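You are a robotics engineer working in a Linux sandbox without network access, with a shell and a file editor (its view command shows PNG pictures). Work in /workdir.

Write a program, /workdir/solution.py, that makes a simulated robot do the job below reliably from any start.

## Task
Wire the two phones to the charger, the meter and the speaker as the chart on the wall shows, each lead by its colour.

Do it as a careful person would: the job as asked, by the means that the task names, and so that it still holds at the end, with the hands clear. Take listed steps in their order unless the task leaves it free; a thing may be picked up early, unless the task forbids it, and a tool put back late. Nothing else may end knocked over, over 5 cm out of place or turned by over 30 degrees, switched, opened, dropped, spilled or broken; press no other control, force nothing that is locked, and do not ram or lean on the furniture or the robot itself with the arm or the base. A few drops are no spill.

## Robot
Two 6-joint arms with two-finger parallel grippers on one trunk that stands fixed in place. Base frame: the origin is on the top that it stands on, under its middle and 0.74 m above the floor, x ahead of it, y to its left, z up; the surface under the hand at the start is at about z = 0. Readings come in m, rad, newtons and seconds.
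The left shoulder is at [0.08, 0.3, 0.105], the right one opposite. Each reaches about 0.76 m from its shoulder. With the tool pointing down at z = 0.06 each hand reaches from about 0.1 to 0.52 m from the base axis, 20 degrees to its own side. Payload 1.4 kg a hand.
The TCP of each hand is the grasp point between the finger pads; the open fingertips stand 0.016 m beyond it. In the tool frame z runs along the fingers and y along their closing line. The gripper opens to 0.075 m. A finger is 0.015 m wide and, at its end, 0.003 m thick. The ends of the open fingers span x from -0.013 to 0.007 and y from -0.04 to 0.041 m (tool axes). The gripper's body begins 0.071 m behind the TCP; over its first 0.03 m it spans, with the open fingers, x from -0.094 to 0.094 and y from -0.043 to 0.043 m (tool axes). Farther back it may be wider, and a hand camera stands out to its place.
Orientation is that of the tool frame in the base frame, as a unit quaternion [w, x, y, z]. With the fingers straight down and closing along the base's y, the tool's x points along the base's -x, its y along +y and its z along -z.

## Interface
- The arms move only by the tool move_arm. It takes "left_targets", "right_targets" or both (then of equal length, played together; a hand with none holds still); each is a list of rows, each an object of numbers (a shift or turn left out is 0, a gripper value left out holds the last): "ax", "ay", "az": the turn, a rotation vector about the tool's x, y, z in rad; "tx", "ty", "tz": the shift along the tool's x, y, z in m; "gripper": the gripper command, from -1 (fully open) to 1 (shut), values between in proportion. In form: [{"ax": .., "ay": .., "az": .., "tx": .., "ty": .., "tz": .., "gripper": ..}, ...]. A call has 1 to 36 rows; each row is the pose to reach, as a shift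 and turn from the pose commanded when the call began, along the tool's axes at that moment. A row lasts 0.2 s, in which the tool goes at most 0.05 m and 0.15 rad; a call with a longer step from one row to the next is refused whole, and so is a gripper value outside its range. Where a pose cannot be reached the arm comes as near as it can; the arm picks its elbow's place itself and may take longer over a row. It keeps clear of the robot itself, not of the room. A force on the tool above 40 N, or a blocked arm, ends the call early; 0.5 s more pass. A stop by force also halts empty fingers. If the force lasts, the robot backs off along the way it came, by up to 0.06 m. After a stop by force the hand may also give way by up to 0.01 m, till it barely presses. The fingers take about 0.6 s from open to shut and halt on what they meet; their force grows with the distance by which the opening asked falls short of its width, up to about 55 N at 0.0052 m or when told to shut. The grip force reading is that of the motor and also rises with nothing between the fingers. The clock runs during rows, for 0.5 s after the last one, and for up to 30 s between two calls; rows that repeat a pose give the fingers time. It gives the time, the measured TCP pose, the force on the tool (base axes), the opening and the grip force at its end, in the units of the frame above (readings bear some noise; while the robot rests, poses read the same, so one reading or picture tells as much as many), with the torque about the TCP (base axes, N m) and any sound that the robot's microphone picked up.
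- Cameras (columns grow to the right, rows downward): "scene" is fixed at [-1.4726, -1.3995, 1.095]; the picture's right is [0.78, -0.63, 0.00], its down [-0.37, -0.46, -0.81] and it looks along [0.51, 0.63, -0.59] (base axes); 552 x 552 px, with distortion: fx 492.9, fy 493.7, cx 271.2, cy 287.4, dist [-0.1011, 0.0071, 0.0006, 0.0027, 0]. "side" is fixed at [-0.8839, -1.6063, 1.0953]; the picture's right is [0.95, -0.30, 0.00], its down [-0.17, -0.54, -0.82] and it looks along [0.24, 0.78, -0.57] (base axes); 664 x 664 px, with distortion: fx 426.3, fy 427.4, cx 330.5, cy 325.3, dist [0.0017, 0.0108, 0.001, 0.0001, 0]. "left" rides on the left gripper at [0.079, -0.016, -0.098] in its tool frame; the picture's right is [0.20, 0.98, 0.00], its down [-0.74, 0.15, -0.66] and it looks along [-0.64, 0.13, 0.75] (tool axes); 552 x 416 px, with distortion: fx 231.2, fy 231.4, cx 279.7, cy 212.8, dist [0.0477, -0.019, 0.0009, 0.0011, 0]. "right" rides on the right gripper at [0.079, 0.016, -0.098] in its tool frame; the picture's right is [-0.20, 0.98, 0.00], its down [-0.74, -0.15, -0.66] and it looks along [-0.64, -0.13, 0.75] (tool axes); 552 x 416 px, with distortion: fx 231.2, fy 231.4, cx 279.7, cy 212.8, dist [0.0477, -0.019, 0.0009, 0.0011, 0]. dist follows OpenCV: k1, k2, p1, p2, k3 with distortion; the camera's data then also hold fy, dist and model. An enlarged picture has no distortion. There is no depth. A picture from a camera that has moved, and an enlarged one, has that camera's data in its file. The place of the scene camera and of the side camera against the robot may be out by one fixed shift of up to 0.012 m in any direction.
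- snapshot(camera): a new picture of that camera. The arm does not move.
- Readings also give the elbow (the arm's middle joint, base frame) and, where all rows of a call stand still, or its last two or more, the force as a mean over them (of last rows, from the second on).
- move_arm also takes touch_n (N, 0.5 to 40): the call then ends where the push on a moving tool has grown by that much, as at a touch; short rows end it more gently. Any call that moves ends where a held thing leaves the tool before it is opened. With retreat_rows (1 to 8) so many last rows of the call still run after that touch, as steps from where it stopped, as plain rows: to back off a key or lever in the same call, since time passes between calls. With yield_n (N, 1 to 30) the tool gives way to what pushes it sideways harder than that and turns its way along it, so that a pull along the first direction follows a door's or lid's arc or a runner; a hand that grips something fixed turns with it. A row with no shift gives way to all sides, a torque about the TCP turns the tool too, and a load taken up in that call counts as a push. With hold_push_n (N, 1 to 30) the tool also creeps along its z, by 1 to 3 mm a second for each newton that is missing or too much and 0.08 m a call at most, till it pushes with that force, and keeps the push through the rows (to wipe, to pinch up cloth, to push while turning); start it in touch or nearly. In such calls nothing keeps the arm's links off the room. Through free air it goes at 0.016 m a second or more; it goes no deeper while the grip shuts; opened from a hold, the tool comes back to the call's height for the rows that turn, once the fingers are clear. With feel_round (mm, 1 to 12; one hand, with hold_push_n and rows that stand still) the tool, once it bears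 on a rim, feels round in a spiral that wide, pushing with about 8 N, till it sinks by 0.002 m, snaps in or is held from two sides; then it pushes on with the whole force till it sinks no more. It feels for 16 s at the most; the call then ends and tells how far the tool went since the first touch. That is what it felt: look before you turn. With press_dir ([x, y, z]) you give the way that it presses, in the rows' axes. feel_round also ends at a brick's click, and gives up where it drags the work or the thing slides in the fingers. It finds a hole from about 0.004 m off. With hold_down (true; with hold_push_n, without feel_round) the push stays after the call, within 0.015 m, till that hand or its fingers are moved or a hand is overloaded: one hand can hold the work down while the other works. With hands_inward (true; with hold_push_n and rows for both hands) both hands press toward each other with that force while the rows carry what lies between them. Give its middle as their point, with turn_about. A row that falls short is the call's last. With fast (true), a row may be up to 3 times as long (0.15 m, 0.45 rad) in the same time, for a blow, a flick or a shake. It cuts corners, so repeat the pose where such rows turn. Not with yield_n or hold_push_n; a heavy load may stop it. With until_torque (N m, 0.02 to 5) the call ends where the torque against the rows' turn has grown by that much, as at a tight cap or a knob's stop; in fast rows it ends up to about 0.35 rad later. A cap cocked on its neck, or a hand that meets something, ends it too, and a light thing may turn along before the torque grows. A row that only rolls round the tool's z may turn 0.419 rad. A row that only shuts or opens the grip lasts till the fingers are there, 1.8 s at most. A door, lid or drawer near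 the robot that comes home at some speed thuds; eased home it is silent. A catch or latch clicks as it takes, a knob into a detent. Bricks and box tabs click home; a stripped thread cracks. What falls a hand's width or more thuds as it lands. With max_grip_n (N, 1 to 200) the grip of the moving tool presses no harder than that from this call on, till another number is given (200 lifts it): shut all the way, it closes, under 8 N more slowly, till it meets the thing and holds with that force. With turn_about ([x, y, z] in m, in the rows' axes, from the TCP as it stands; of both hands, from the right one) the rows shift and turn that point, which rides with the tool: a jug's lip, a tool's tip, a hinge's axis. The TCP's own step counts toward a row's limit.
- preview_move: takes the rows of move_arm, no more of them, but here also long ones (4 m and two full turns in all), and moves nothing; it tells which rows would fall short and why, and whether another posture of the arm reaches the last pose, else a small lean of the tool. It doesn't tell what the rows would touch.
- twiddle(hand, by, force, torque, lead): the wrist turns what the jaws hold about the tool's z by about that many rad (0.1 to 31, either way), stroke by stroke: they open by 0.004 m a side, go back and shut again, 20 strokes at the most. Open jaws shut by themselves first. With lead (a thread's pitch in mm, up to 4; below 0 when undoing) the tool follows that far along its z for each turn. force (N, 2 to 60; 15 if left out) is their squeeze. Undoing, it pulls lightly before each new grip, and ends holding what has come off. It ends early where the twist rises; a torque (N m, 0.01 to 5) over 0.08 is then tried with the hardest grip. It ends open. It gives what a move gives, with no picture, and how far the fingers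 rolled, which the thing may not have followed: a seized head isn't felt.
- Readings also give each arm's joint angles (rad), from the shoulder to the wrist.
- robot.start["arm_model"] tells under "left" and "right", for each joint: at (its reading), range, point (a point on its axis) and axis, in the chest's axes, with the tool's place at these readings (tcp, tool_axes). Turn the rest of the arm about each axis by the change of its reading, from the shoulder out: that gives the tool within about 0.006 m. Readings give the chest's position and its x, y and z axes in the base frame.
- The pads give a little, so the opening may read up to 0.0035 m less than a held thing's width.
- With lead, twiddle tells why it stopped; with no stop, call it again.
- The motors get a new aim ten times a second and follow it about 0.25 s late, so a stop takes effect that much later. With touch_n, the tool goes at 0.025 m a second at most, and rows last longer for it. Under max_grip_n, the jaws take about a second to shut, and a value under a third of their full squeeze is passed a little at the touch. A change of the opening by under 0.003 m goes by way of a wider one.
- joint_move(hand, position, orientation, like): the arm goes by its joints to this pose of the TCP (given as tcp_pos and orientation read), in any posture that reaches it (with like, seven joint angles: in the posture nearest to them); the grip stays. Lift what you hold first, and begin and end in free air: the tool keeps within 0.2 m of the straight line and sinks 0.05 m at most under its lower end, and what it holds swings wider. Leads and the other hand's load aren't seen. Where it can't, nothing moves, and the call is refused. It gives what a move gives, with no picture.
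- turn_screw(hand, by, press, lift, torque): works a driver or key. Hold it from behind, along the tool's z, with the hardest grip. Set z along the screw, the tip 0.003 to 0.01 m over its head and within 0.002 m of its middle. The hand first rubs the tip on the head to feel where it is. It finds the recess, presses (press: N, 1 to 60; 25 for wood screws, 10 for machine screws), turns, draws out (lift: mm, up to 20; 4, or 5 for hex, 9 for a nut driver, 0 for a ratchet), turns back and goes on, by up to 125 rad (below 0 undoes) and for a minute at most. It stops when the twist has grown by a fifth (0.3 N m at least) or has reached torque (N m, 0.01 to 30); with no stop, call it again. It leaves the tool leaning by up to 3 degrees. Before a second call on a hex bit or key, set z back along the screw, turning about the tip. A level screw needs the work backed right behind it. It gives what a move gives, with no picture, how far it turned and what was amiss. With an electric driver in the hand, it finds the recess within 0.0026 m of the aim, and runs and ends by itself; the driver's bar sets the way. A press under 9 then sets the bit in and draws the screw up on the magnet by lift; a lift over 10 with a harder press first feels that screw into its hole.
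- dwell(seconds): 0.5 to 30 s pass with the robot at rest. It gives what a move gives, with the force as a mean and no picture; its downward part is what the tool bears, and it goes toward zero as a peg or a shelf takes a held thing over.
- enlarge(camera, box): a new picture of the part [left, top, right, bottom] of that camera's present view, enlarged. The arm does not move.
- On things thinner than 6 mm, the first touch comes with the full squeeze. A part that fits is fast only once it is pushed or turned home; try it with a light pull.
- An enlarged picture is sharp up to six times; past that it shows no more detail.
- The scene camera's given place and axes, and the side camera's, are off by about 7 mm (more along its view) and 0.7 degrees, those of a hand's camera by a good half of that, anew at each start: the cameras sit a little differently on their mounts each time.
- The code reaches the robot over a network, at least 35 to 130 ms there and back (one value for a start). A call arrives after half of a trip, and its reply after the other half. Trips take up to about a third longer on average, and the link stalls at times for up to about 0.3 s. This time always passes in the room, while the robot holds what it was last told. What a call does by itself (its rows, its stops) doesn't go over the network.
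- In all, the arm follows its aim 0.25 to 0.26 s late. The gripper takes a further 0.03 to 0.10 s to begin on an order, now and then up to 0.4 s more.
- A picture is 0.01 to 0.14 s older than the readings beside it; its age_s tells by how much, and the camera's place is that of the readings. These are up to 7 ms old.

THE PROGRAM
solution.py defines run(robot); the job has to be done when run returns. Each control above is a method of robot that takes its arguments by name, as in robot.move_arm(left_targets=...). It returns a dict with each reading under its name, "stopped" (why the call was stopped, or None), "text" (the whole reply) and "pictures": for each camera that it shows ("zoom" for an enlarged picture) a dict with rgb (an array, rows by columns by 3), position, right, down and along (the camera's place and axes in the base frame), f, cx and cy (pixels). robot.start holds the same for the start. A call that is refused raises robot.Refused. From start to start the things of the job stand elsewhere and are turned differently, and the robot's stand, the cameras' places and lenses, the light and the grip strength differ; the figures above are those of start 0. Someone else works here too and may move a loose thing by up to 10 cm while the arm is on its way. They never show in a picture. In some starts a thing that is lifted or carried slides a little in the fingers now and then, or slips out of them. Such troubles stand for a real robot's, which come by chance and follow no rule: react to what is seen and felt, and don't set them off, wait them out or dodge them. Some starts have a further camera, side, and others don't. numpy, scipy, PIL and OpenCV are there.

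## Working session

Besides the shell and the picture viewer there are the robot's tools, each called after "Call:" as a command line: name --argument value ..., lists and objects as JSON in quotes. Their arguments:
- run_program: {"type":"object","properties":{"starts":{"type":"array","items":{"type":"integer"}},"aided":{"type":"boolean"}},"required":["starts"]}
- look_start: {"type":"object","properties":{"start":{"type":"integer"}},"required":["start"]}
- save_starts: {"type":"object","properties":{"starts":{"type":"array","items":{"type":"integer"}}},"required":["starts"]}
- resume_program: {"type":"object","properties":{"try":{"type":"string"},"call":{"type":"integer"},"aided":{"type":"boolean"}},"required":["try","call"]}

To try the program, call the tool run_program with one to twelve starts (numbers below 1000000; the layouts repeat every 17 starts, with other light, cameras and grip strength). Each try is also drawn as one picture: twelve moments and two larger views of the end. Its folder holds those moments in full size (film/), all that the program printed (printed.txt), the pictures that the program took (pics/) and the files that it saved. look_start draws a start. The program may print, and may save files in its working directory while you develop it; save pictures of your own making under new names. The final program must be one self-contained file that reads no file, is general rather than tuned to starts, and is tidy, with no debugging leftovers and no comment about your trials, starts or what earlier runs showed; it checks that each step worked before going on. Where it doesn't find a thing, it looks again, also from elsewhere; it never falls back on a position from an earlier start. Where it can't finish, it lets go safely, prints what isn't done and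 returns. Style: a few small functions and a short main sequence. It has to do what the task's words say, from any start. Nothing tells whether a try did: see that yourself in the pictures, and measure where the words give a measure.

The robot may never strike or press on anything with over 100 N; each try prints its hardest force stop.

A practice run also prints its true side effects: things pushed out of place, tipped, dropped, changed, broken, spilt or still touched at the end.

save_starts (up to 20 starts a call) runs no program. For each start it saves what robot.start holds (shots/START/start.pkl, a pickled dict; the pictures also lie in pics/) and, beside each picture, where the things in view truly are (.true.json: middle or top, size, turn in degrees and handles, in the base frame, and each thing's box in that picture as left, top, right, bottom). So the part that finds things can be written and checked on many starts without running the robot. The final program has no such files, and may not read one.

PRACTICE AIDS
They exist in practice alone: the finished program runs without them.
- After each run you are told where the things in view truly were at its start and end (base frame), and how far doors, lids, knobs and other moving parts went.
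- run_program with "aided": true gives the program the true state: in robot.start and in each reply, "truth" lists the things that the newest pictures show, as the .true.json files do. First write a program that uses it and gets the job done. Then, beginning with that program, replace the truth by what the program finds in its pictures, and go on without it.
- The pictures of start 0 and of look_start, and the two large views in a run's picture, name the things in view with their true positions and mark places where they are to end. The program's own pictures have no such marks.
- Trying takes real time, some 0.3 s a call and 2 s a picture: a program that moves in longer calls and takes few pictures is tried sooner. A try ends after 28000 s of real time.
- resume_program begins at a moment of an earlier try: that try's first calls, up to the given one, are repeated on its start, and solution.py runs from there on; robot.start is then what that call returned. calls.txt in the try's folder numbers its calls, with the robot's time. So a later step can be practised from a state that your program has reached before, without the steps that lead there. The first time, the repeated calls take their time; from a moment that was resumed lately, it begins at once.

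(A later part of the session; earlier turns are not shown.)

```bash
cd /workdir; ls -R runs | head -60; cut -c1-1500 runs/002_start0/printed.txt | head -5; cat runs/002_start0/calls.txt
```

```text
runs:
002_start0

runs/002_start0:
calls.txt
film
film.png
pics
printed.txt
solution.py

runs/002_start0/film:
00_0s.png
01_0s.png
02_0s.png
03_0s.png
04_0s.png
05_0s.png
06_0s.png
07_0s.png
08_0s.png
09_0s.png
10_0s.png
11_0s.png

runs/002_start0/pics:
000_left.json
000_left.png
000_right.json
000_right.png
000_scene.json
000_scene.png
000_side.json
000_side.png
001_zoom.json
001_zoom.png
002_zoom.json
002_zoom.png
003_zoom.json
003_zoom.png
004_zoom.json
004_zoom.png
005_zoom.json
005_zoom.png
['Refused', 'start']
{'stopped': None, 'text': '4.92 times; it has an f, cx and cy of its own', '4.92 times; it has an f, cx and cy of its own': '', 'truth': [{'name': 'black lead', 'centre': [0.278, 0.228, 0.002], 'corners': [[0.211, 0.227, 0.002], [0.352, 0.184, 0.005], [0.364, 0.237, 0.005], [0.22, 0.26, 0.002]], 'top_z': 0.005}, {'name': 'black plug', 'centre': [0.386, 0.232, 0.005], 'size': [0.01, 0.01, 0.049], 'yaw': -102.0, 'tilt': 90, 'foot_top_z': [0.0, 0.01]}, {'name': 'black plug', 'centre': [0.374, 0.179, 0.005], 'size': [0.01, 0.01, 0.049], 'yaw': -102.0, 'tilt': 90, 'foot_top_z': [0.0, 0.01]}, {'name': 'orange lead', 'centre': [0.263, 0.038, 0.002], 'corners': [[0.2, 0.041, 0.002], [0.221, -0.006, 0.002], [0.349, 0.041, 0.004], [0.331, 0.092, 0.005]], 'top_z': 0.005}, {'name': 'orange plug', 'centre': [0.35, 0.099, 0.005], 'size': [0.016, 0.009, 0.044], 'yaw': -70.0, 'tilt': 90, 'foot_top_z': [0.0, 0.009]}, {'name': 'red lead', 'centre': [0.308, -0.079, 0.003], 'corners': [[0.245, -0.078, 0.005], [0.258, -0.121, 0.003], [0.394, -0.076, 0.006], [0.377, -0.025, 0.006]], 'top_z':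 0.006}, {'name': 'red plug', 'centre': [0.413, -0.07, 0.006], 'size': [0.011, 0.011, 0.045], 'yaw': -72.0, 'tilt': 90, 'foot_top_z': [0.0, 0.011]}, {'name': 'purple lead', 'centre': [0.187, -0.07, 0.002], 'corners': [[0.128, -0.049, 0.002], [0.132, -0.097, 0.002], [0.271, -0.092, 0.004], [0.268, -0.038, 0.005]], 'top_z': 0.005}, {'name': 'blue lead', 'centre': [0.271, -0.258, 0.002], 'corners': [[0.211, -0.271
{'zoom': {'position': array([-1.4726, -1.3995,  1.095 ]), 'right': array([ 0.7777, -0.6286,  0.    ]), 'down': array([-0.3685, -0.4559, -0.8101]), 'along': array([ 0.5093,  0.6301, -0.5862]), 'f': 2425.3, 'cx': -614.0, 'cy': 983.4, 'age_s': 0.045, 'rgb': (552, 552, 3)}}
{'zoom': {'position': array([ 0.3231, -0.2812,  0.2192]), 'right': array([ 0.2015,  0.9794, -0.0015]), 'down': array([ 0.7582, -0.155 ,  0.6334]), 'along': array([ 0.6202, -0.1289, -0.7738]), 'f': 888.0, 'cx': -379.8, 'cy': 238.3, 'age_s': 0.033, 'rgb': (417, 552, 3)}}
[{'name': 'black lead', 'centre': [0.278, 0.228, 0.002], 'corners': [[0.211, 0.227, 0.002], [0.352, 0.184, 0.005], [0.364, 0.237, 0.005], [0.22, 0.26, 0.002]], 'top_z': 0.005}, {'name': 'black plug', 'centre': [0.386, 0.232, 0.005], 'size': [0.01, 0.01, 0.049], 'yaw': -102.0, 'tilt': 90, 'foot_top_z': [0.0, 0.01]}, {'name': 'black plug', 'centre': [0.374, 0.179, 0.005], 'size': [0.01, 0.01, 0.049], 'yaw': -102.0, 'tilt': 90, 'foot_top_z': [0.0, 0.01]}, {'name': 'orange lead', 'centre': [0.263, 0.038, 0.002], 'corners': [[0.2, 0.041, 0.002], [0.221, -0.006, 0.002], [0.349, 0.041, 0.004], [0.331, 0.092, 0.005]], 'top_z': 0.005}, {'name': 'orange plug', 'centre': [0.35, 0.099, 0.005], 'size': [0.016, 0.009, 0.044], 'yaw': -70.0, 'tilt': 90, 'foot_top_z': [0.0, 0.009]}, {'name': 'red lead', 'centre': [0.308, -0.079, 0.003], 'corners': [[0.245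, -0.078, 0.005], [0.258, -0.121, 0.003], [0.394, -0.076, 0.006], [0.377, -0.025, 0.006]], 'top_z': 0.006}, {'name': 'red plug', 'centre': [0.413, -0.07, 0.006], 'size': [0.011, 0.011, 0.045], 'yaw': -72.0, 'tilt': 90, 'foot_top_z': [0.0, 0.011]}, {'name': 'purple lead', 'centre': [0.187, -0.07, 0.002], 'corners': [[0.128, -0.049, 0.002], [0.132, -0.097, 0.002], [0.271, -0.092, 0.004], [0.268, -0.038, 0.005]], 'top_z': 0.005}, {'name': 'blue lead', 'centre': [0.271, -0.258, 0.002], 'corners': [[0.211, -0.271, 0.002], [0.347, -0.299, 0.005], [0.357, -0.246, 0.004], [0.223, -0.222, 0.002]], 'top_z': 0.005}, {'name': 'blue plug', 'centre': [0.37
1 0.1 s enlarge
2 0.2 s enlarge
3 0.2 s enlarge
4 0.3 s enlarge
5 0.3 s enlarge
```

```bash
cd /workdir; cat > tmp/mm.py <<'E'
import sys,cv2,numpy as np,json,os
# usage: mm.py out cols cell files...   (hand pictures are turned upright)
out=sys.argv[1]; cols=int(sys.argv[2]); cell=int(sys.argv[3]); fs=sys.argv[4:]
ims=[]
for f in fs:
    im=cv2.imread(f)
    j=f[:-4]+'.json'
    if os.path.exists(j):
        c=json.load(open(j))
        if 'down' in c and c['down'][2]>0: im=np.rot90(im,2)
    s=cell/max(im.shape[:2])
    im=cv2.resize(im,None,fx=s,fy=s,interpolation=cv2.INTER_AREA if s<1 else cv2.INTER_CUBIC)
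    im=np.ascontiguousarray(im)
    p=f.split('/')
    cv2.putText(im,(p[1][:3]+' ' if p[0]=='runs' else '')+p[-1][:-4],(4,14),0,0.45,(0,255,255),1)
    ims.append(im)
rows=[]
for i in range(0,len(ims),cols):
    g=ims[i:i+cols]; h=max(x.shape[0] for x in g)
    r=np.zeros((h,cell*cols,3),np.uint8)
    for k,x in enumerate(g): r[:x.shape[0],k*cell:k*cell+x.shape[1]]=x
    rows.append(r)
cv2.imwrite(out,np.vstack(rows))
E
python3 tmp/mm.py tmp/a.png 3 552 runs/002_start0/pics/*zoom.png
```

```text
(no output)
```

View /workdir/tmp/a.png

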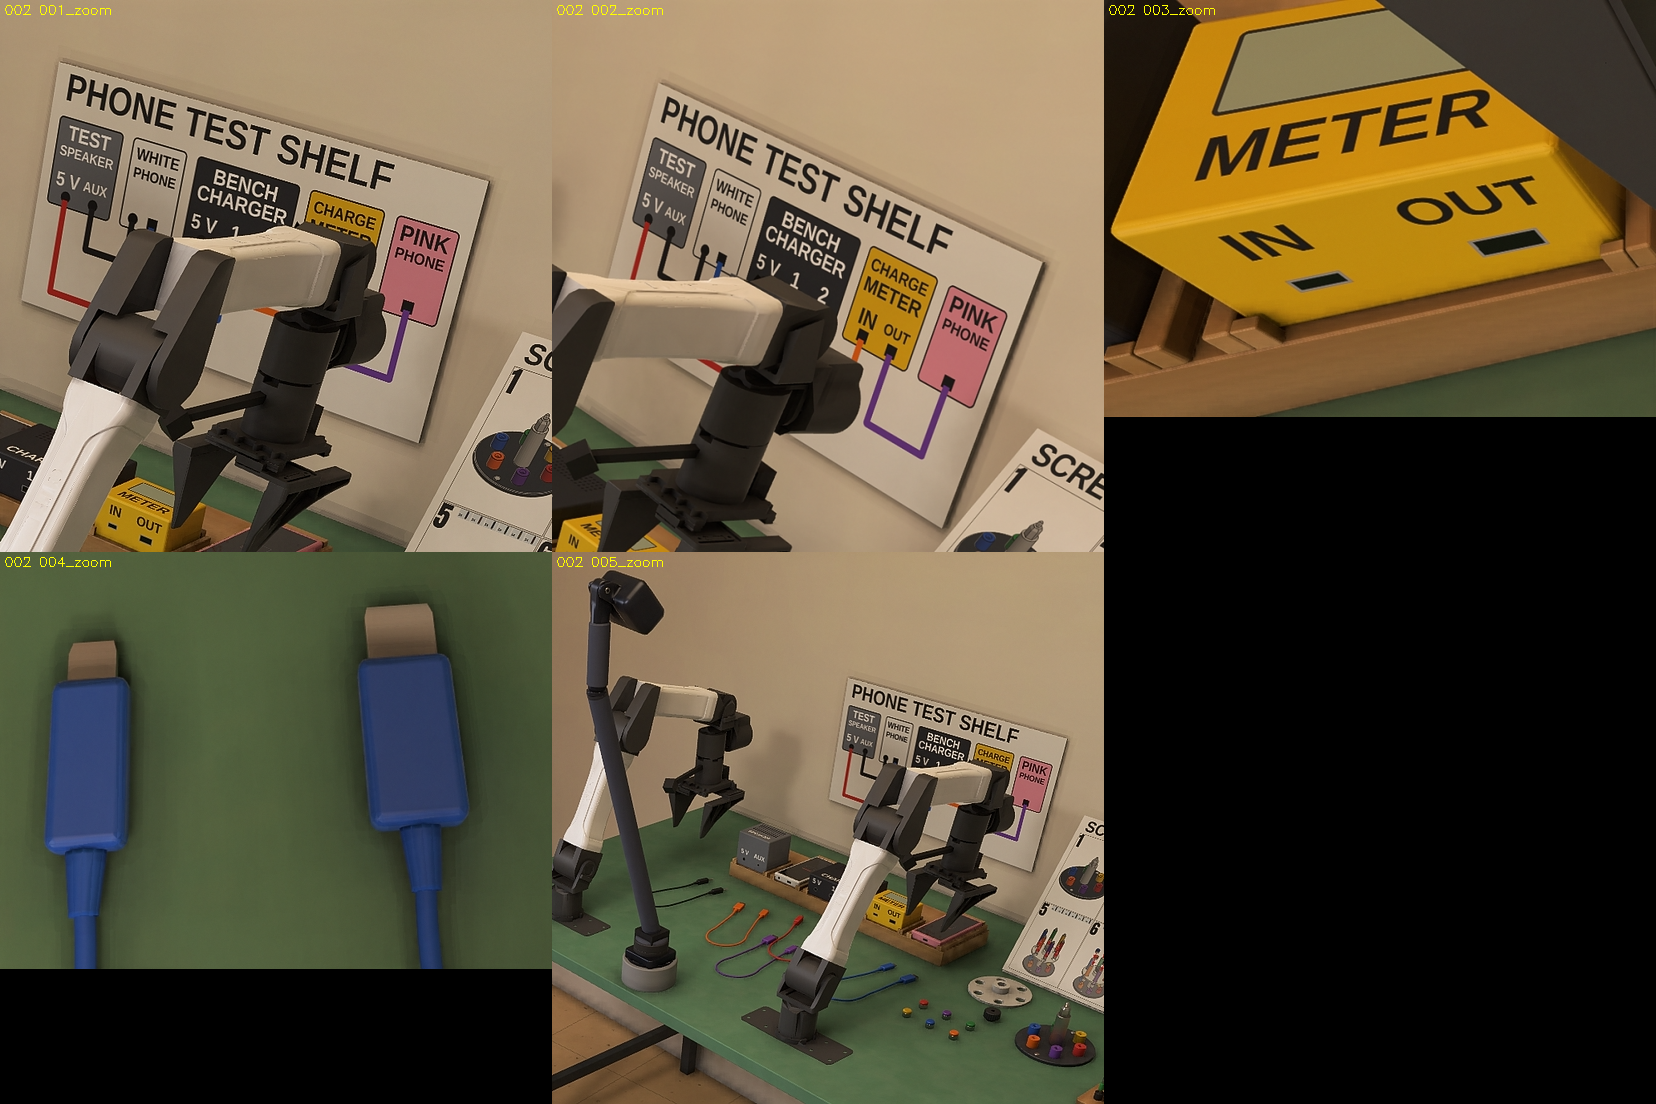

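View /workdir/runs/002_start0/film.png

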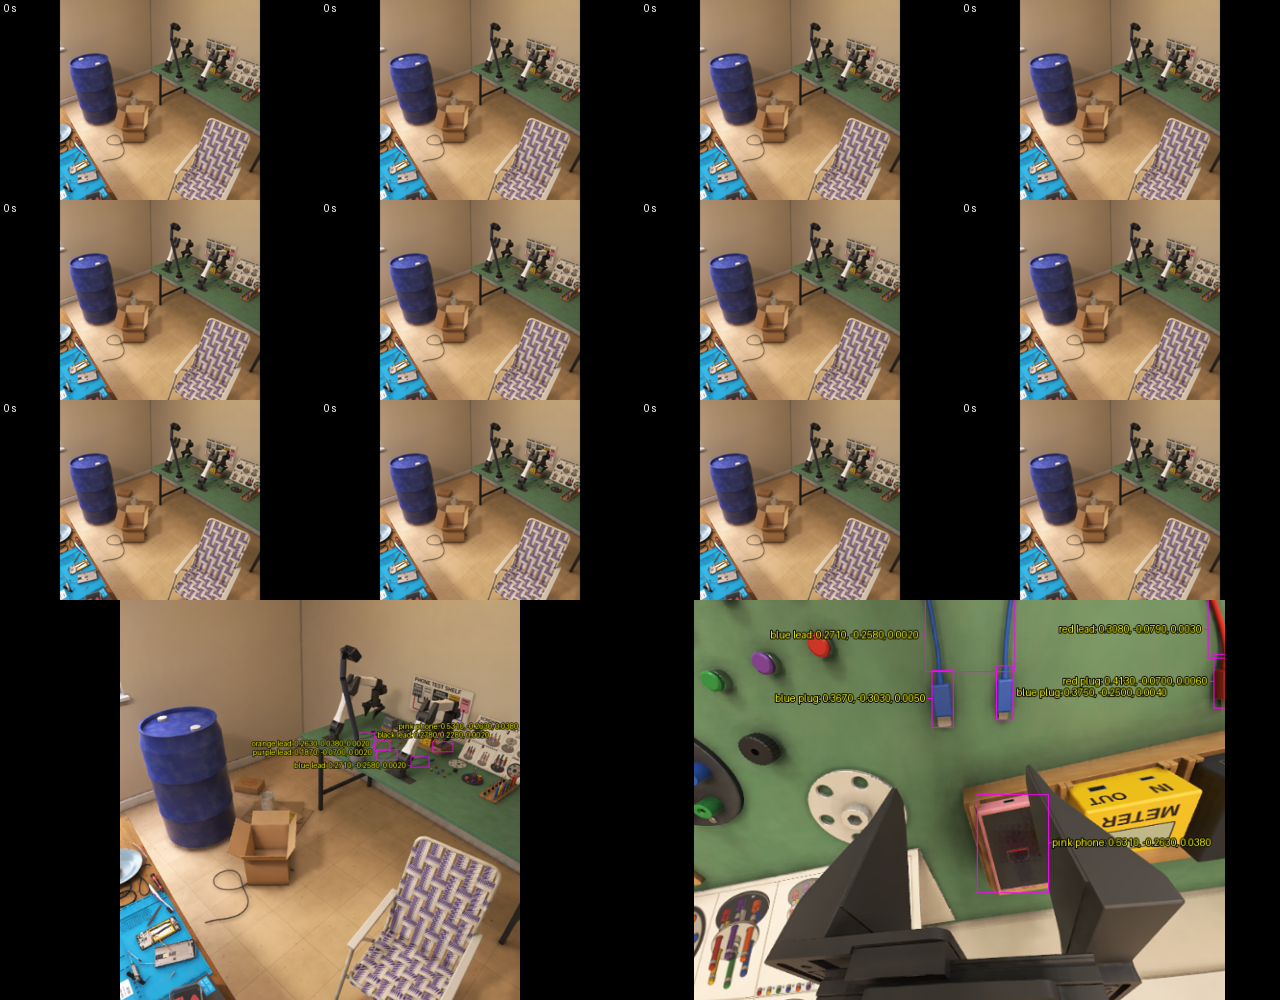

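```bash
cd /workdir; cat > solution.py <<'E'
import numpy as np, time, pickle
from scipy.spatial.transform import Rotation as Rot
DOWN=np.diag([-1.,1,-1])
def tool(yaw=0,tilt=0):
    return Rot.from_euler('z',yaw,degrees=True).as_matrix()@Rot.from_euler('y',-tilt,degrees=True).as_matrix()@DOWN
def quat(R):
    x,y,z,w=Rot.from_matrix(R).as_quat(); return [w,x,y,z]
def show(tag,r,t0):
    print('----',tag,'%.2f s real'%(time.time()-t0),list(r.get('pictures',{})))
    print(r['text'])
def run(robot):
    t=time.time(); r=robot.preview_move(left_targets=[dict(tz=-0.01)]); show('preview',r,t)
    t=time.time(); r=robot.move_arm(left_targets=[dict(tz=-0.03),dict(tz=-0.06),dict(tz=-0.06)]); show('move',r,t)
    t=time.time(); r=robot.joint_move(hand='right',position=[0.30,-0.35,0.25],orientation=quat(tool(0,0))); show('jm',r,t)
    t=time.time(); r=robot.joint_move(hand='left',position=[0.36,0.05,0.30],orientation=quat(tool(0,20))); show('jm',r,t)
    t=time.time(); r=robot.snapshot(camera='left'); show('snap',r,t)
    t=time.time(); r=robot.joint_move(hand='left',position=[0.36,0.05,0.20],orientation=quat(tool(0,20))); show('jm',r,t)
    t=time.time(); r=robot.snapshot(camera='left'); show('snap',r,t)
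    t=time.time(); r=robot.enlarge(camera='scene',box=[395,95,500,200]); show('enl',r,t)
    t=time.time(); r=robot.joint_move(hand='left',position=[0.40,0.07,0.08],orientation=quat(tool(0,20))); show('jm',r,t)
    t=time.time(); r=robot.snapshot(camera='left'); show('snap',r,t)
    t=time.time(); r=robot.enlarge(camera='left',box=[200,150,360,270]); show('enl',r,t)
    t=time.time(); r=robot.dwell(seconds=1); show('dwell',r,t)
    t=time.time(); r=robot.move_arm(left_targets=[dict(gripper=1)]); show('move',r,t)
    t=time.time(); r=robot.enlarge(camera='left',box=[200,150,360,270]); show('enl',r,t)
E
```

```text
(no output)
```

Call:
run_program --starts '[0]'

```text
start 0: the program crashed; ended at 1 s after 3 calls; force stops 0; side effects: none; picture: runs/003_start0/film.png
truly, at the start (base frame, m): black lead middle [0.278, 0.228, 0.002]; black plug middle [0.386, 0.232, 0.005], turned -102.0 degrees; black plug middle [0.374, 0.179, 0.005], turned -102.0 degrees; orange lead middle [0.263, 0.038, 0.002]; orange plug middle [0.35, 0.099, 0.005], turned -70.0 degrees; red lead middle [0.308, -0.079, 0.003]; red plug middle [0.413, -0.07, 0.006], turned -72.0 degrees; purple lead middle [0.187, -0.07, 0.002]; blue lead middle [0.271, -0.258, 0.002]; blue plug middle [0.375, -0.25, 0.004], turned -101.0 degrees; blue plug middle [0.367, -0.303, 0.005], turned -101.0 degrees; pink phone middle [0.531, -0.263, 0.038], turned -90.0 degrees; test speaker middle [0.499, 0.175, 0.066], turned -90.0 degrees; red swivel cap middle [0.308, -0.38, 0.007], turned -90.0 degrees; charge meter middle [0.494, -0.166, 0.052], turned -90.0 degrees; guide disc middle [0.46, -0.435, 0.009], turned -90.0 degrees
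truly, at the end (base frame, m): black lead middle [0.278, 0.228, 0.002]; black plug middle [0.386, 0.232, 0.005], turned -102.0 degrees; black plug middle [0.374, 0.179, 0.005], turned -102.0 degrees; orange lead middle [0.263, 0.038, 0.002]; orange plug middle [0.35, 0.099, 0.005], turned -70.0 degrees; red lead middle [0.308, -0.079, 0.003]; red plug middle [0.413, -0.07, 0.006], turned -72.0 degrees; purple lead middle [0.187, -0.07, 0.002]; blue lead middle [0.271, -0.258, 0.002]; blue plug middle [0.375, -0.25, 0.004], turned -101.0 degrees; blue plug middle [0.367, -0.303, 0.005], turned -101.0 degrees; pink phone middle [0.531, -0.263, 0.038], turned -90.0 degrees; red swivel cap middle [0.308, -0.38, 0.007], turned -90.0 degrees; charge meter middle [0.494, -0.166, 0.052], turned -90.0 degrees; test speaker middle [0.499, 0.175, 0.066], turned -90.0 degrees; guide disc middle [0.46, -0.435, 0.009], turned -90.0 degrees
---- preview 0.18 s real []
every row is in reach
---- move 0.94 s real []
clock: 1.1
left_tcp_pos: [0.3958, 0.2974, 0.1477]
left_orientation: [-0.011, 0.0, 1.0, -0.002]
left_ft_force: [0.6, -0.2, 0.5]
left_ft_torque: [-0.03, 0.02, 0.02]
left_width: 0.0748
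left_gripper_force: 0.1
left_joint angles: [0.005, 0.461, 0.0, 1.169, 1.536, 1.567, 0.007]
left_elbow: [0.1967, 0.2996, 0.3404]
left hand out of reach, approached as far as the arm can: row 2 (row 2: joint 4 at its end (1 is at the shoulder); short by 0.02 m and 0.0 rad)
right_tcp_pos: [0.3982, -0.2967, 0.1187]
right_orientation: [-0.015, -0.001, 1.0, 0.003]
right_ft_force: [-0.3, -0.6, 0.6]
right_ft_torque: [-0.01, 0.02, 0.02]
right_width: 0.0749
right_gripper_force: 0.2
right_joint angles: [0.007, 0.463, 0.0, 1.285, 1.424, 1.566, 0.005]
right_elbow: [0.1986, -0.3027, 0.3415]
left joints allow a turn about the tool's z of: [2.094, -2.094]
chest position: [-0.0001, 0.0, 0.1051]
chest axes: [[1.0, 0.0, 0.0], [0.0, 1.0, 0.0], [0.0, 0.0, 1.0]]
Traceback (most recent call last):
  File "solution.py", line 14, in run
    t=time.time(); r=robot.joint_move(hand='right',position=[0.30,-0.35,0.25],orientation=quat(tool(0,0))); show('jm',r,t)
                     ~~~~~~~~~~~~~~~~^^^^^^^^^^^^^^^^^^^^^^^^^^^^^^^^^^^^^^^^^^^^^^^^^^^^^^^^^^^^^^^^^^^^^
Refused: it found no way there; nothing moved
```

```bash
cd /workdir; d=$(ls -d runs/* | tail -1); echo $d; cat $d/printed.txt | grep -v -e chest -e elbow; ls $d/pics; cat $d/calls.txt
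```

```text
runs/003_start0
---- preview 0.18 s real []
every row is in reach
---- move 0.94 s real []
clock: 1.1
left_tcp_pos: [0.3958, 0.2974, 0.1477]
left_orientation: [-0.011, 0.0, 1.0, -0.002]
left_ft_force: [0.6, -0.2, 0.5]
left_ft_torque: [-0.03, 0.02, 0.02]
left_width: 0.0748
left_gripper_force: 0.1
left_joint angles: [0.005, 0.461, 0.0, 1.169, 1.536, 1.567, 0.007]
left hand out of reach, approached as far as the arm can: row 2 (row 2: joint 4 at its end (1 is at the shoulder); short by 0.02 m and 0.0 rad)
right_tcp_pos: [0.3982, -0.2967, 0.1187]
right_orientation: [-0.015, -0.001, 1.0, 0.003]
right_ft_force: [-0.3, -0.6, 0.6]
right_ft_torque: [-0.01, 0.02, 0.02]
right_width: 0.0749
right_gripper_force: 0.2
right_joint angles: [0.007, 0.463, 0.0, 1.285, 1.424, 1.566, 0.005]
left joints allow a turn about the tool's z of: [2.094, -2.094]
Traceback (most recent call last):
  File "solution.py", line 14, in run
    t=time.time(); r=robot.joint_move(hand='right',position=[0.30,-0.35,0.25],orientation=quat(tool(0,0))); show('jm',r,t)
                     ~~~~~~~~~~~~~~~~^^^^^^^^^^^^^^^^^^^^^^^^^^^^^^^^^^^^^^^^^^^^^^^^^^^^^^^^^^^^^^^^^^^^^
Refused: it found no way there; nothing moved
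000_left.json
000_left.png
000_right.json
000_right.png
000_scene.json
000_scene.png
000_side.json
000_side.png
1 0.1 s preview_move
2 1.1 s move_arm
```

```bash
cd /workdir; cat > tmp/kin.py <<'E'
import numpy as np, pickle
from scipy.spatial.transform import Rotation as Rot
DOWN=np.diag([-1.,1,-1])
def rot(v): return Rot.from_rotvec(v).as_matrix()
def tool(yaw=0,tilt=0):
    return rot([0,0,np.radians(yaw)])@rot([0,-np.radians(tilt),0])@DOWN
class Kin:
    def __init__(s,start,hand):
        m=start['arm_model'][hand]; k=[0,1,3,4,5,6]
        c=np.array(start['chest position'])
        s.at=np.array(m['at'])[k]; s.rng=np.array(m['range'])[k]
        s.pt=np.array(m['point'])[k]+c; s.ax=np.array(m['axis'])[k]; s.ax/=np.linalg.norm(s.ax,axis=1)[:,None]
        s.p0=np.array(m['tcp'])+c; s.R0=Rot.from_matrix(np.array(m['tool_axes']).T).as_matrix()
    def fk(s,q):
        R=np.eye(3); t=np.zeros(3); A=[];P=[]
        for i in range(6):
            a=R@s.ax[i]; p=R@s.pt[i]+t; A.append(a);P.append(p)
            Q=rot(a*(q[i]-s.at[i])); R=Q@R; t=Q@(t-p)+p
        p=R@s.p0+t
        A=np.array(A);P=np.array(P)
        return p,R@s.R0,np.vstack([np.cross(A,p-P).T,A.T]),P
    def ik(s,p,R,q=None):
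        q=s.at.copy() if q is None else q.copy()
        for i in range(60):
            a,B,J,_=s.fk(q)
            e=np.r_[p-a,Rot.from_matrix(R@B.T).as_rotvec()]
            if np.linalg.norm(e)<1e-5: break
            d=np.linalg.solve(J.T@J+1e-5*np.eye(6),J.T@e); q+=d*min(1,0.4/np.abs(d).max())
        return q,np.linalg.norm(e),np.minimum(q-s.rng[:,0],s.rng[:,1]-q)
if __name__=='__main__':
    st=pickle.load(open('shots/0/start.pkl','rb'))
    K=Kin(st,'left')
    print(K.pt,K.ax,K.at,K.p0)
    for tilt,z in ((0,0.01),(0,0.045),(0,0.1),(20,0.045),(20,0.15),(20,0.25),(35,0.045),(35,.2)):
        print('tilt',tilt,'z',z)
        ys=np.arange(0.45,-0.31,-0.05)
        print('      '+' '.join('%5.2f'%y for y in ys))
        for x in (0.15,0.25,0.35,0.44):
            o=[]
            for y in ys:
                q,e,m=K.ik(np.array([x,y,z]),tool(0,tilt))
                o.append('  --- ' if e>1e-3 else '%4.1f/%d'%(m.min(),m.argmin()+1))
            print(x,''.join(o))
E
python3 tmp/kin.py
```

```text
[[0.0599 0.3    0.0642]
 [0.0799 0.2998 0.1051]
 [0.1942 0.2991 0.3431]
 [0.4464 0.2974 0.3452]
 [0.4838 0.2972 0.2701]
 [0.4434 0.2974 0.2359]] [[ 0.          0.         -1.        ]
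 [ 0.00659986  0.99997822  0.        ]
 [ 0.00659986  0.99997822  0.        ]
 [ 0.00659986  0.99997822  0.        ]
 [ 0.99958615 -0.00659991 -0.02799961]
 [ 0.0280001   0.00300001  0.99960342]] [0.00663 0.44768 1.35507 1.36677 1.56765 0.00663] [0.3957 0.297  0.1062]
tilt 0 z 0.01
       0.45  0.40  0.35  0.30  0.25  0.20  0.15  0.10  0.05  0.00 -0.05 -0.10 -0.15 -0.20 -0.25 -0.30
0.15  0.6/3 0.5/3 0.4/3 0.4/3 0.4/3 0.5/3 0.6/3 0.7/4 0.7/4 0.6/4 0.6/4 0.5/4 0.3/4  ---   ---   --- 
0.25  0.7/4 0.7/4 0.7/4 0.7/4 0.7/4 0.7/4 0.7/4 0.7/4 0.6/4 0.6/4 0.5/4 0.3/4 0.1/4  ---   ---   --- 
0.35  0.6/4 0.6/4 0.6/4 0.6/4 0.6/4 0.6/4 0.6/4 0.5/4 0.5/4 0.4/4 0.3/4  ---   ---   ---   ---   --- 
0.44  0.4/4 0.4/4 0.5/4 0.5/4 0.5/4 0.4/4 0.4/4 0.3/4 0.2/4  ---   ---   ---   ---   ---   ---   --- 
tilt 0 z 0.045
       0.45  0.40  0.35  0.30  0.25  0.20  0.15  0.10  0.05  0.00 -0.05 -0.10 -0.15 -0.20 -0.25 -0.30
0.15  0.5/4 0.5/4 0.4/4 0.4/4 0.4/4 0.5/4 0.5/4 0.5/4 0.5/4 0.5/4 0.4/4 0.3/4 0.2/4  ---   ---   --- 
0.25  0.5/4 0.5/4 0.5/4 0.5/4 0.5/4 0.5/4 0.5/4 0.5/4 0.5/4 0.4/4 0.3/4 0.2/4  ---   ---   ---   --- 
0.35  0.5/4 0.5/4 0.5/4 0.5/4 0.5/4 0.5/4 0.5/4 0.4/4 0.4/4 0.3/4 0.1/4  ---   ---   ---   ---   --- 
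0.44  0.3/4 0.3/4 0.3/4 0.3/4 0.3/4 0.3/4 0.3/4 0.2/4 0.1/4  ---   ---   ---   ---   ---   ---   --- 
tilt 0 z 0.1
       0.45  0.40  0.35  0.30  0.25  0.20  0.15  0.10  0.05  0.00 -0.05 -0.10 -0.15 -0.20 -0.25 -0.30
0.15  0.3/4 0.2/4 0.2/4 0.2/4 0.2/4 0.2/4 0.3/4 0.3/4 0.3/4 0.3/4 0.2/4 0.1/4-0.1/4  ---   ---   --- 
0.25  0.3/4 0.3/4 0.3/4 0.3/4 0.3/4 0.3/4 0.3/4 0.3/4 0.3/4 0.2/4 0.1/4-0.0/4  ---   ---   ---   --- 
0.35  0.3/4 0.3/4 0.3/4 0.3/4 0.3/4 0.3/4 0.3/4 0.2/4 0.1/4 0.0/4  ---   ---   ---   ---   ---   --- 
0.44  0.0/4 0.1/4 0.1/4 0.1/4 0.1/4 0.1/4 0.0/4-0.1/4  ---   ---   ---   ---   ---   ---   ---   --- 
tilt 20 z 0.045
       0.45  0.40  0.35  0.30  0.25  0.20  0.15  0.10  0.05  0.00 -0.05 -0.10 -0.15 -0.20 -0.25 -0.30
0.15  0.6/4 0.5/3 0.4/3 0.4/3 0.4/3 0.5/3 0.6/4 0.6/4 0.6/4 0.6/4 0.5/4 0.4/4 0.3/4-0.1/4  ---   --- 
0.25  0.7/3 0.6/3 0.6/3 0.6/3 0.6/3 0.6/3 0.7/3 0.8/4 0.7/4 0.7/4 0.6/4 0.5/4 0.3/4  ---   ---   --- 
0.35  0.8/4 0.9/4 0.9/4 0.9/3 0.9/4 0.9/4 0.8/4 0.8/4 0.7/4 0.7/4 0.5/4 0.4/4  ---   ---   ---   --- 
0.44  0.8/4 0.8/4 0.8/4 0.8/4 0.8/4 0.8/4 0.8/4 0.7/4 0.6/4 0.5/4 0.3/4  ---   ---   ---   ---   --- 
tilt 20 z 0.15
       0.45  0.40  0.35  0.30  0.25  0.20  0.15  0.10  0.05  0.00 -0.05 -0.10 -0.15 -0.20 -0.25 -0.30
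0.15  0.2/4 0.1/4 0.1/4 0.1/4 0.1/4 0.1/4 0.2/4 0.2/4 0.2/4 0.2/4 0.1/4 0.0/4  ---   ---   ---   --- 
0.25  0.4/4 0.4/4 0.4/4 0.4/4 0.4/4 0.4/4 0.4/4 0.3/4 0.3/4 0.3/4 0.2/4 0.0/4  ---   ---   ---   --- 
0.35  0.4/4 0.4/4 0.5/4 0.5/4 0.5/4 0.4/4 0.4/4 0.4/4 0.3/4 0.2/4 0.1/4  ---   ---   ---   ---   --- 
0.44  0.4/4 0.4/4 0.4/4 0.4/4 0.4/4 0.4/4 0.4/4 0.3/4 0.2/4  ---   ---   ---   ---   ---   ---   --- 
tilt 20 z 0.25
       0.45  0.40  0.35  0.30  0.25  0.20  0.15  0.10  0.05  0.00 -0.05 -0.10 -0.15 -0.20 -0.25 -0.30
0.15 -0.2/4-0.2/4-0.2/4-0.2/4-0.2/4-0.2/4-0.2/4-0.2/4-0.2/4-0.3/4-0.5/4  ---   ---   ---   ---   --- 
0.25 -0.0/4-0.0/4-0.0/4-0.0/4-0.0/4-0.0/4-0.0/4-0.1/4-0.1/4-0.2/4  ---   ---   ---   ---   ---   --- 
0.35 -0.0/4 0.0/4 0.0/4 0.1/4 0.0/4 0.0/4-0.0/4-0.1/4-0.2/4  ---   ---   ---   ---   ---   ---   --- 
0.44   --- -0.2/4-0.1/4-0.1/4-0.1/4-0.2/4  ---   ---   ---   ---   ---   ---   ---   ---   ---   --- 
tilt 35 z 0.045
       0.45  0.40  0.35  0.30  0.25  0.20  0.15  0.10  0.05  0.00 -0.05 -0.10 -0.15 -0.20 -0.25 -0.30
0.15  0.5/3 0.4/3 0.3/3 0.2/2 0.3/3 0.4/3 0.5/3 0.6/4 0.6/6 0.6/6 0.6/4 0.5/4 0.3/4 0.1/4  ---   --- 
0.25  0.6/3 0.5/3 0.4/3 0.4/3 0.4/3 0.5/3 0.6/3 0.7/3 0.9/3 0.8/4 0.7/4 0.6/4 0.5/4 0.1/4  ---   --- 
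0.35  0.8/3 0.7/3 0.6/3 0.6/3 0.6/3 0.7/3 0.8/3 0.9/3 1.0/4 0.9/4 0.8/4 0.7/4 0.5/4  ---   ---   --- 
0.44  1.1/3 1.0/3 1.0/3 0.9/3 1.0/3 1.0/3 1.1/3 1.1/4 1.0/4 0.9/4 0.8/4 0.6/4  ---   ---   ---   --- 
tilt 35 z 0.2
       0.45  0.40  0.35  0.30  0.25  0.20  0.15  0.10  0.05  0.00 -0.05 -0.10 -0.15 -0.20 -0.25 -0.30
0.15 -0.0/4-0.1/4-0.1/4 0.1/4-0.1/4-0.1/4-0.0/4 0.0/4 0.0/4 0.0/4-0.1/4-0.2/4  ---   ---   ---   --- 
0.25  0.3/4 0.3/4 0.4/4 0.4/4 0.4/4 0.3/4 0.3/4 0.3/4 0.3/4 0.2/4 0.1/4-0.1/4  ---   ---   ---   --- 
0.35  0.5/4 0.5/4 0.6/4 0.6/4 0.6/4 0.5/4 0.5/4 0.5/4 0.4/4 0.3/4 0.2/4  ---   ---   ---   ---   --- 
0.44  0.5/4 0.6/4 0.6/4 0.6/4 0.6/4 0.6/4 0.5/4 0.5/4 0.4/4 0.2/4  ---   ---   ---   ---   ---   --- 
```

```bash
cd /workdir; mkdir -p dev; cat > dev/base.py <<'E'
import numpy as np, time, pickle, cv2
from scipy.spatial.transform import Rotation as Rot
DOWN=np.diag([-1.,1,-1])
def rot(v): return Rot.from_rotvec(v).as_matrix()
def logr(R): return Rot.from_matrix(R).as_rotvec()
def tool(yaw=0,tilt=0):
    return rot([0,0,np.radians(yaw)])@rot([0,-np.radians(tilt),0])@DOWN
def quat(R):
    x,y,z,w=Rot.from_matrix(R).as_quat(); return [w,x,y,z]
LOG=[]
class Arm:
    def __init__(s,robot,hand):
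        s.robot=robot; s.h=hand; s.r=robot.start
    def pose(s):
        w,x,y,z=s.r[s.h+'_orientation']
        return np.array(s.r[s.h+'_tcp_pos']),Rot.from_quat([x,y,z,w]).as_matrix()
    def rows(s,rows,**k):
        s.r=s.robot.move_arm(**{s.h+'_targets':[dict(zip(('tx','ty','tz','ax','ay','az','gripper'),map(float,r))) for r in rows]},**k)
        LOG.append(('rows',s.h,rows,k,s.r))
        for l in s.r['text'].split('\n'):
            if ':' not in l or not l.split(':')[0].startswith(('left_','right_','chest','clock','left joints','right joints')): print('  !',l)
        return s.r
    def go(s,p,R,step=0.03,**k):
        p0,R0=s.pose(); d=np.r_[R0.T@(np.array(p)-p0),logr(R0.T@R)]
        n=int(max(1,np.ceil(np.linalg.norm(d[:3])/step),np.ceil(np.linalg.norm(d[3:])/0.12)))
        return s.rows([d*(i+1)/n for i in range(n)]+[d],**k)
    def jm(s,p,R):
        s.r=s.robot.joint_move(hand=s.h,position=list(map(float,p)),orientation=quat(R)); LOG.append(('jm',s.h,p,R,s.r)); return s.r
    def say(s,tag=''):
        p,R=s.pose(); r=s.r
        print(tag,'t=%.1f'%r['clock'],np.round(p*1000,1),'q',np.round(r[s.h+'_joint angles'],3)[[0,1,3,4,5,6]],'F',r[s.h+'_ft_force'],'w',r[s.h+'_width'],r['stopped'])
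    def snap(s):
        r=s.robot.snapshot(camera=s.h); LOG.append(('pic',s.h,r,s.r)); return r['pictures'][s.h]
    def zoom(s,box,cam=None):
        r=s.robot.enlarge(camera=cam or s.h,box=[int(b) for b in box]); LOG.append(('pic',cam or s.h,r,s.r)); return r['pictures']['zoom']
def dump(robot): pickle.dump((robot.start,LOG),open('log.pkl','wb'))
E
cat > dev/e1.py <<'E'
def run(robot):
    L=Arm(robot,'left'); Rr=Arm(robot,'right')
    t=time.time()
    Rr.go([0.32,-0.38,0.15],tool(0,20)); Rr.say()
    L.go([0.36,0.15,0.2],tool(0,40)); L.say()
    L.go([0.33,0.02,0.25],tool(0,70)); L.say(); L.snap(); print(time.time()-t)
    L.zoom([395,95,500,200],'scene');print(time.time()-t)
    L.go([0.36,0.0,0.17],tool(0,35)); L.say(); L.snap()
    L.go([0.30,0.0,0.17],tool(0,15)); L.say(); L.snap()
    for y in (0.175,0.078,-0.04):
        L.go([0.40,y,0.08],tool(0,25)); L.say(); L.snap(); L.zoom([180,130,400,295])
    L.rows([[0]*6+[1]]); L.say(); L.snap(); L.zoom([220,130,400,295])
    L.go([0.36,0.3,0.15],tool(0,25))
    for y in (-0.04,-0.166,-0.263):
        Rr.go([0.40,y,0.08],tool(0,25)); Rr.say(); Rr.snap(); Rr.zoom([160,130,380,295])
    print(time.time()-t)
    dump(robot)
E
cat dev/base.py dev/e1.py > solution.py
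```

```text
(no output)
```

Call:
run_program --starts '[0]' --aided true

```text
start 0: the program ran to its end; ended at 26 s after 31 calls; force stops 0; side effects: none; picture: runs/004_start0/film.png
truly, at the start (base frame, m): black lead middle [0.278, 0.228, 0.002]; black plug middle [0.386, 0.232, 0.005], turned -102.0 degrees; black plug middle [0.374, 0.179, 0.005], turned -102.0 degrees; orange lead middle [0.263, 0.038, 0.002]; orange plug middle [0.35, 0.099, 0.005], turned -70.0 degrees; red lead middle [0.308, -0.079, 0.003]; red plug middle [0.413, -0.07, 0.006], turned -72.0 degrees; purple lead middle [0.187, -0.07, 0.002]; blue lead middle [0.271, -0.258, 0.002]; blue plug middle [0.375, -0.25, 0.004], turned -101.0 degrees; blue plug middle [0.367, -0.303, 0.005], turned -101.0 degrees; pink phone middle [0.531, -0.263, 0.038], turned -90.0 degrees; test speaker middle [0.499, 0.175, 0.066], turned -90.0 degrees; red swivel cap middle [0.308, -0.38, 0.007], turned -90.0 degrees; charge meter middle [0.494, -0.166, 0.052], turned -90.0 degrees; guide disc middle [0.46, -0.435, 0.009], turned -90.0 degrees
truly, at the end (base frame, m): black lead middle [0.278, 0.228, 0.002]; black plug middle [0.374, 0.179, 0.005], turned -102.0 degrees; orange lead middle [0.263, 0.038, 0.002]; orange plug middle [0.35, 0.099, 0.005], turned -70.0 degrees; orange plug middle [0.367, 0.047, 0.004], turned -70.0 degrees; red lead middle [0.308, -0.079, 0.003]; red plug middle [0.396, -0.019, 0.006], turned -72.0 degrees; red plug middle [0.413, -0.07, 0.006], turned -72.0 degrees; purple lead middle [0.187, -0.07, 0.002]; blue lead middle [0.271, -0.258, 0.002]; blue plug middle [0.375, -0.25, 0.004], turned -101.0 degrees; blue plug middle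 [0.367, -0.303, 0.005], turned -101.0 degrees; pink phone middle [0.531, -0.263, 0.038], turned -90.0 degrees; charge meter middle [0.494, -0.166, 0.052], turned -90.0 degrees; guide disc middle [0.46, -0.435, 0.009], turned -90.0 degrees; test speaker middle [0.499, 0.175, 0.066], turned -90.0 degrees
 t=1.6 [ 320.1 -380.7  148.4] q [-0.318 -0.14   1.857  1.096  1.464 -0.3  ] F [0.9, 0.1, 0.0] w 0.0749 None
 t=3.8 [360.1 149.3 199.7] q [ 0.583 -0.143  1.756  0.918  1.927  0.468] F [1.9, -0.8, 1.1] w 0.0748 None
 t=5.5 [329.7  21.2 248.1] q [ 1.141 -0.065  1.766  0.6    2.601  0.644] F [0.5, 1.4, -0.5] w 0.0748 None
4.62075662612915
5.37889552116394
 t=7.6 [360.2  -0.9 172.9] q [0.897 0.332 1.293 1.096 2.039 0.796] F [-1.1, 0.2, -0.3] w 0.0748 None
 t=9.0 [300.6  -0.8 169.2] q [0.895 0.428 1.108 1.438 1.77  0.874] F [0.2, 0.1, 0.2] w 0.0748 None
 t=11.4 [401.1 176.2  79.5] q [0.382 0.154 1.852 0.738 1.735 0.354] F [1.2, -1.5, 1.0] w 0.0748 None
 t=13.1 [397.9  77.4  81.3] q [0.623 0.316 1.641 0.815 1.813 0.572] F [1.0, -2.0, 0.7] w 0.0748 None
 t=14.8 [399.4 -37.4  80.3] q [0.831 0.665 1.115 1.056 1.89  0.782] F [-1.3, 0.8, -0.7] w 0.0748 None
 t=16.0 [399.6 -38.   80.8] q [0.831 0.665 1.117 1.052 1.89  0.782] F [0.7, -1.1, 0.3] w 0.0 None
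 t=22.5 [400.5 -40.1  81.8] q [0.698 0.417 1.497 0.876 1.847 0.648] F [-0.4, -1.9, -0.8] w 0.0749 None
 t=24.4 [ 399.3 -166.    80.1] q [0.415 0.157 1.845 0.74  1.752 0.379] F [0.8, 0.1, 0.8] w 0.0749 None
 t=26.0 [ 400.7 -262.3   77.8] q [0.117 0.061 1.967 0.686 1.616 0.112] F [1.7, 0.7, 0.1] w 0.0749 None
32.02012920379639
```

```bash
cd /workdir; d=$(ls -d runs/* | tail -1); echo $d; ls $d; python3 tmp/mm.py tmp/a.png 4 552 $(ls $d/pics/*.png | grep -v 000_)
```

```text
runs/004_start0
calls.txt
film
film.png
log.pkl
pics
printed.txt
solution.py
```

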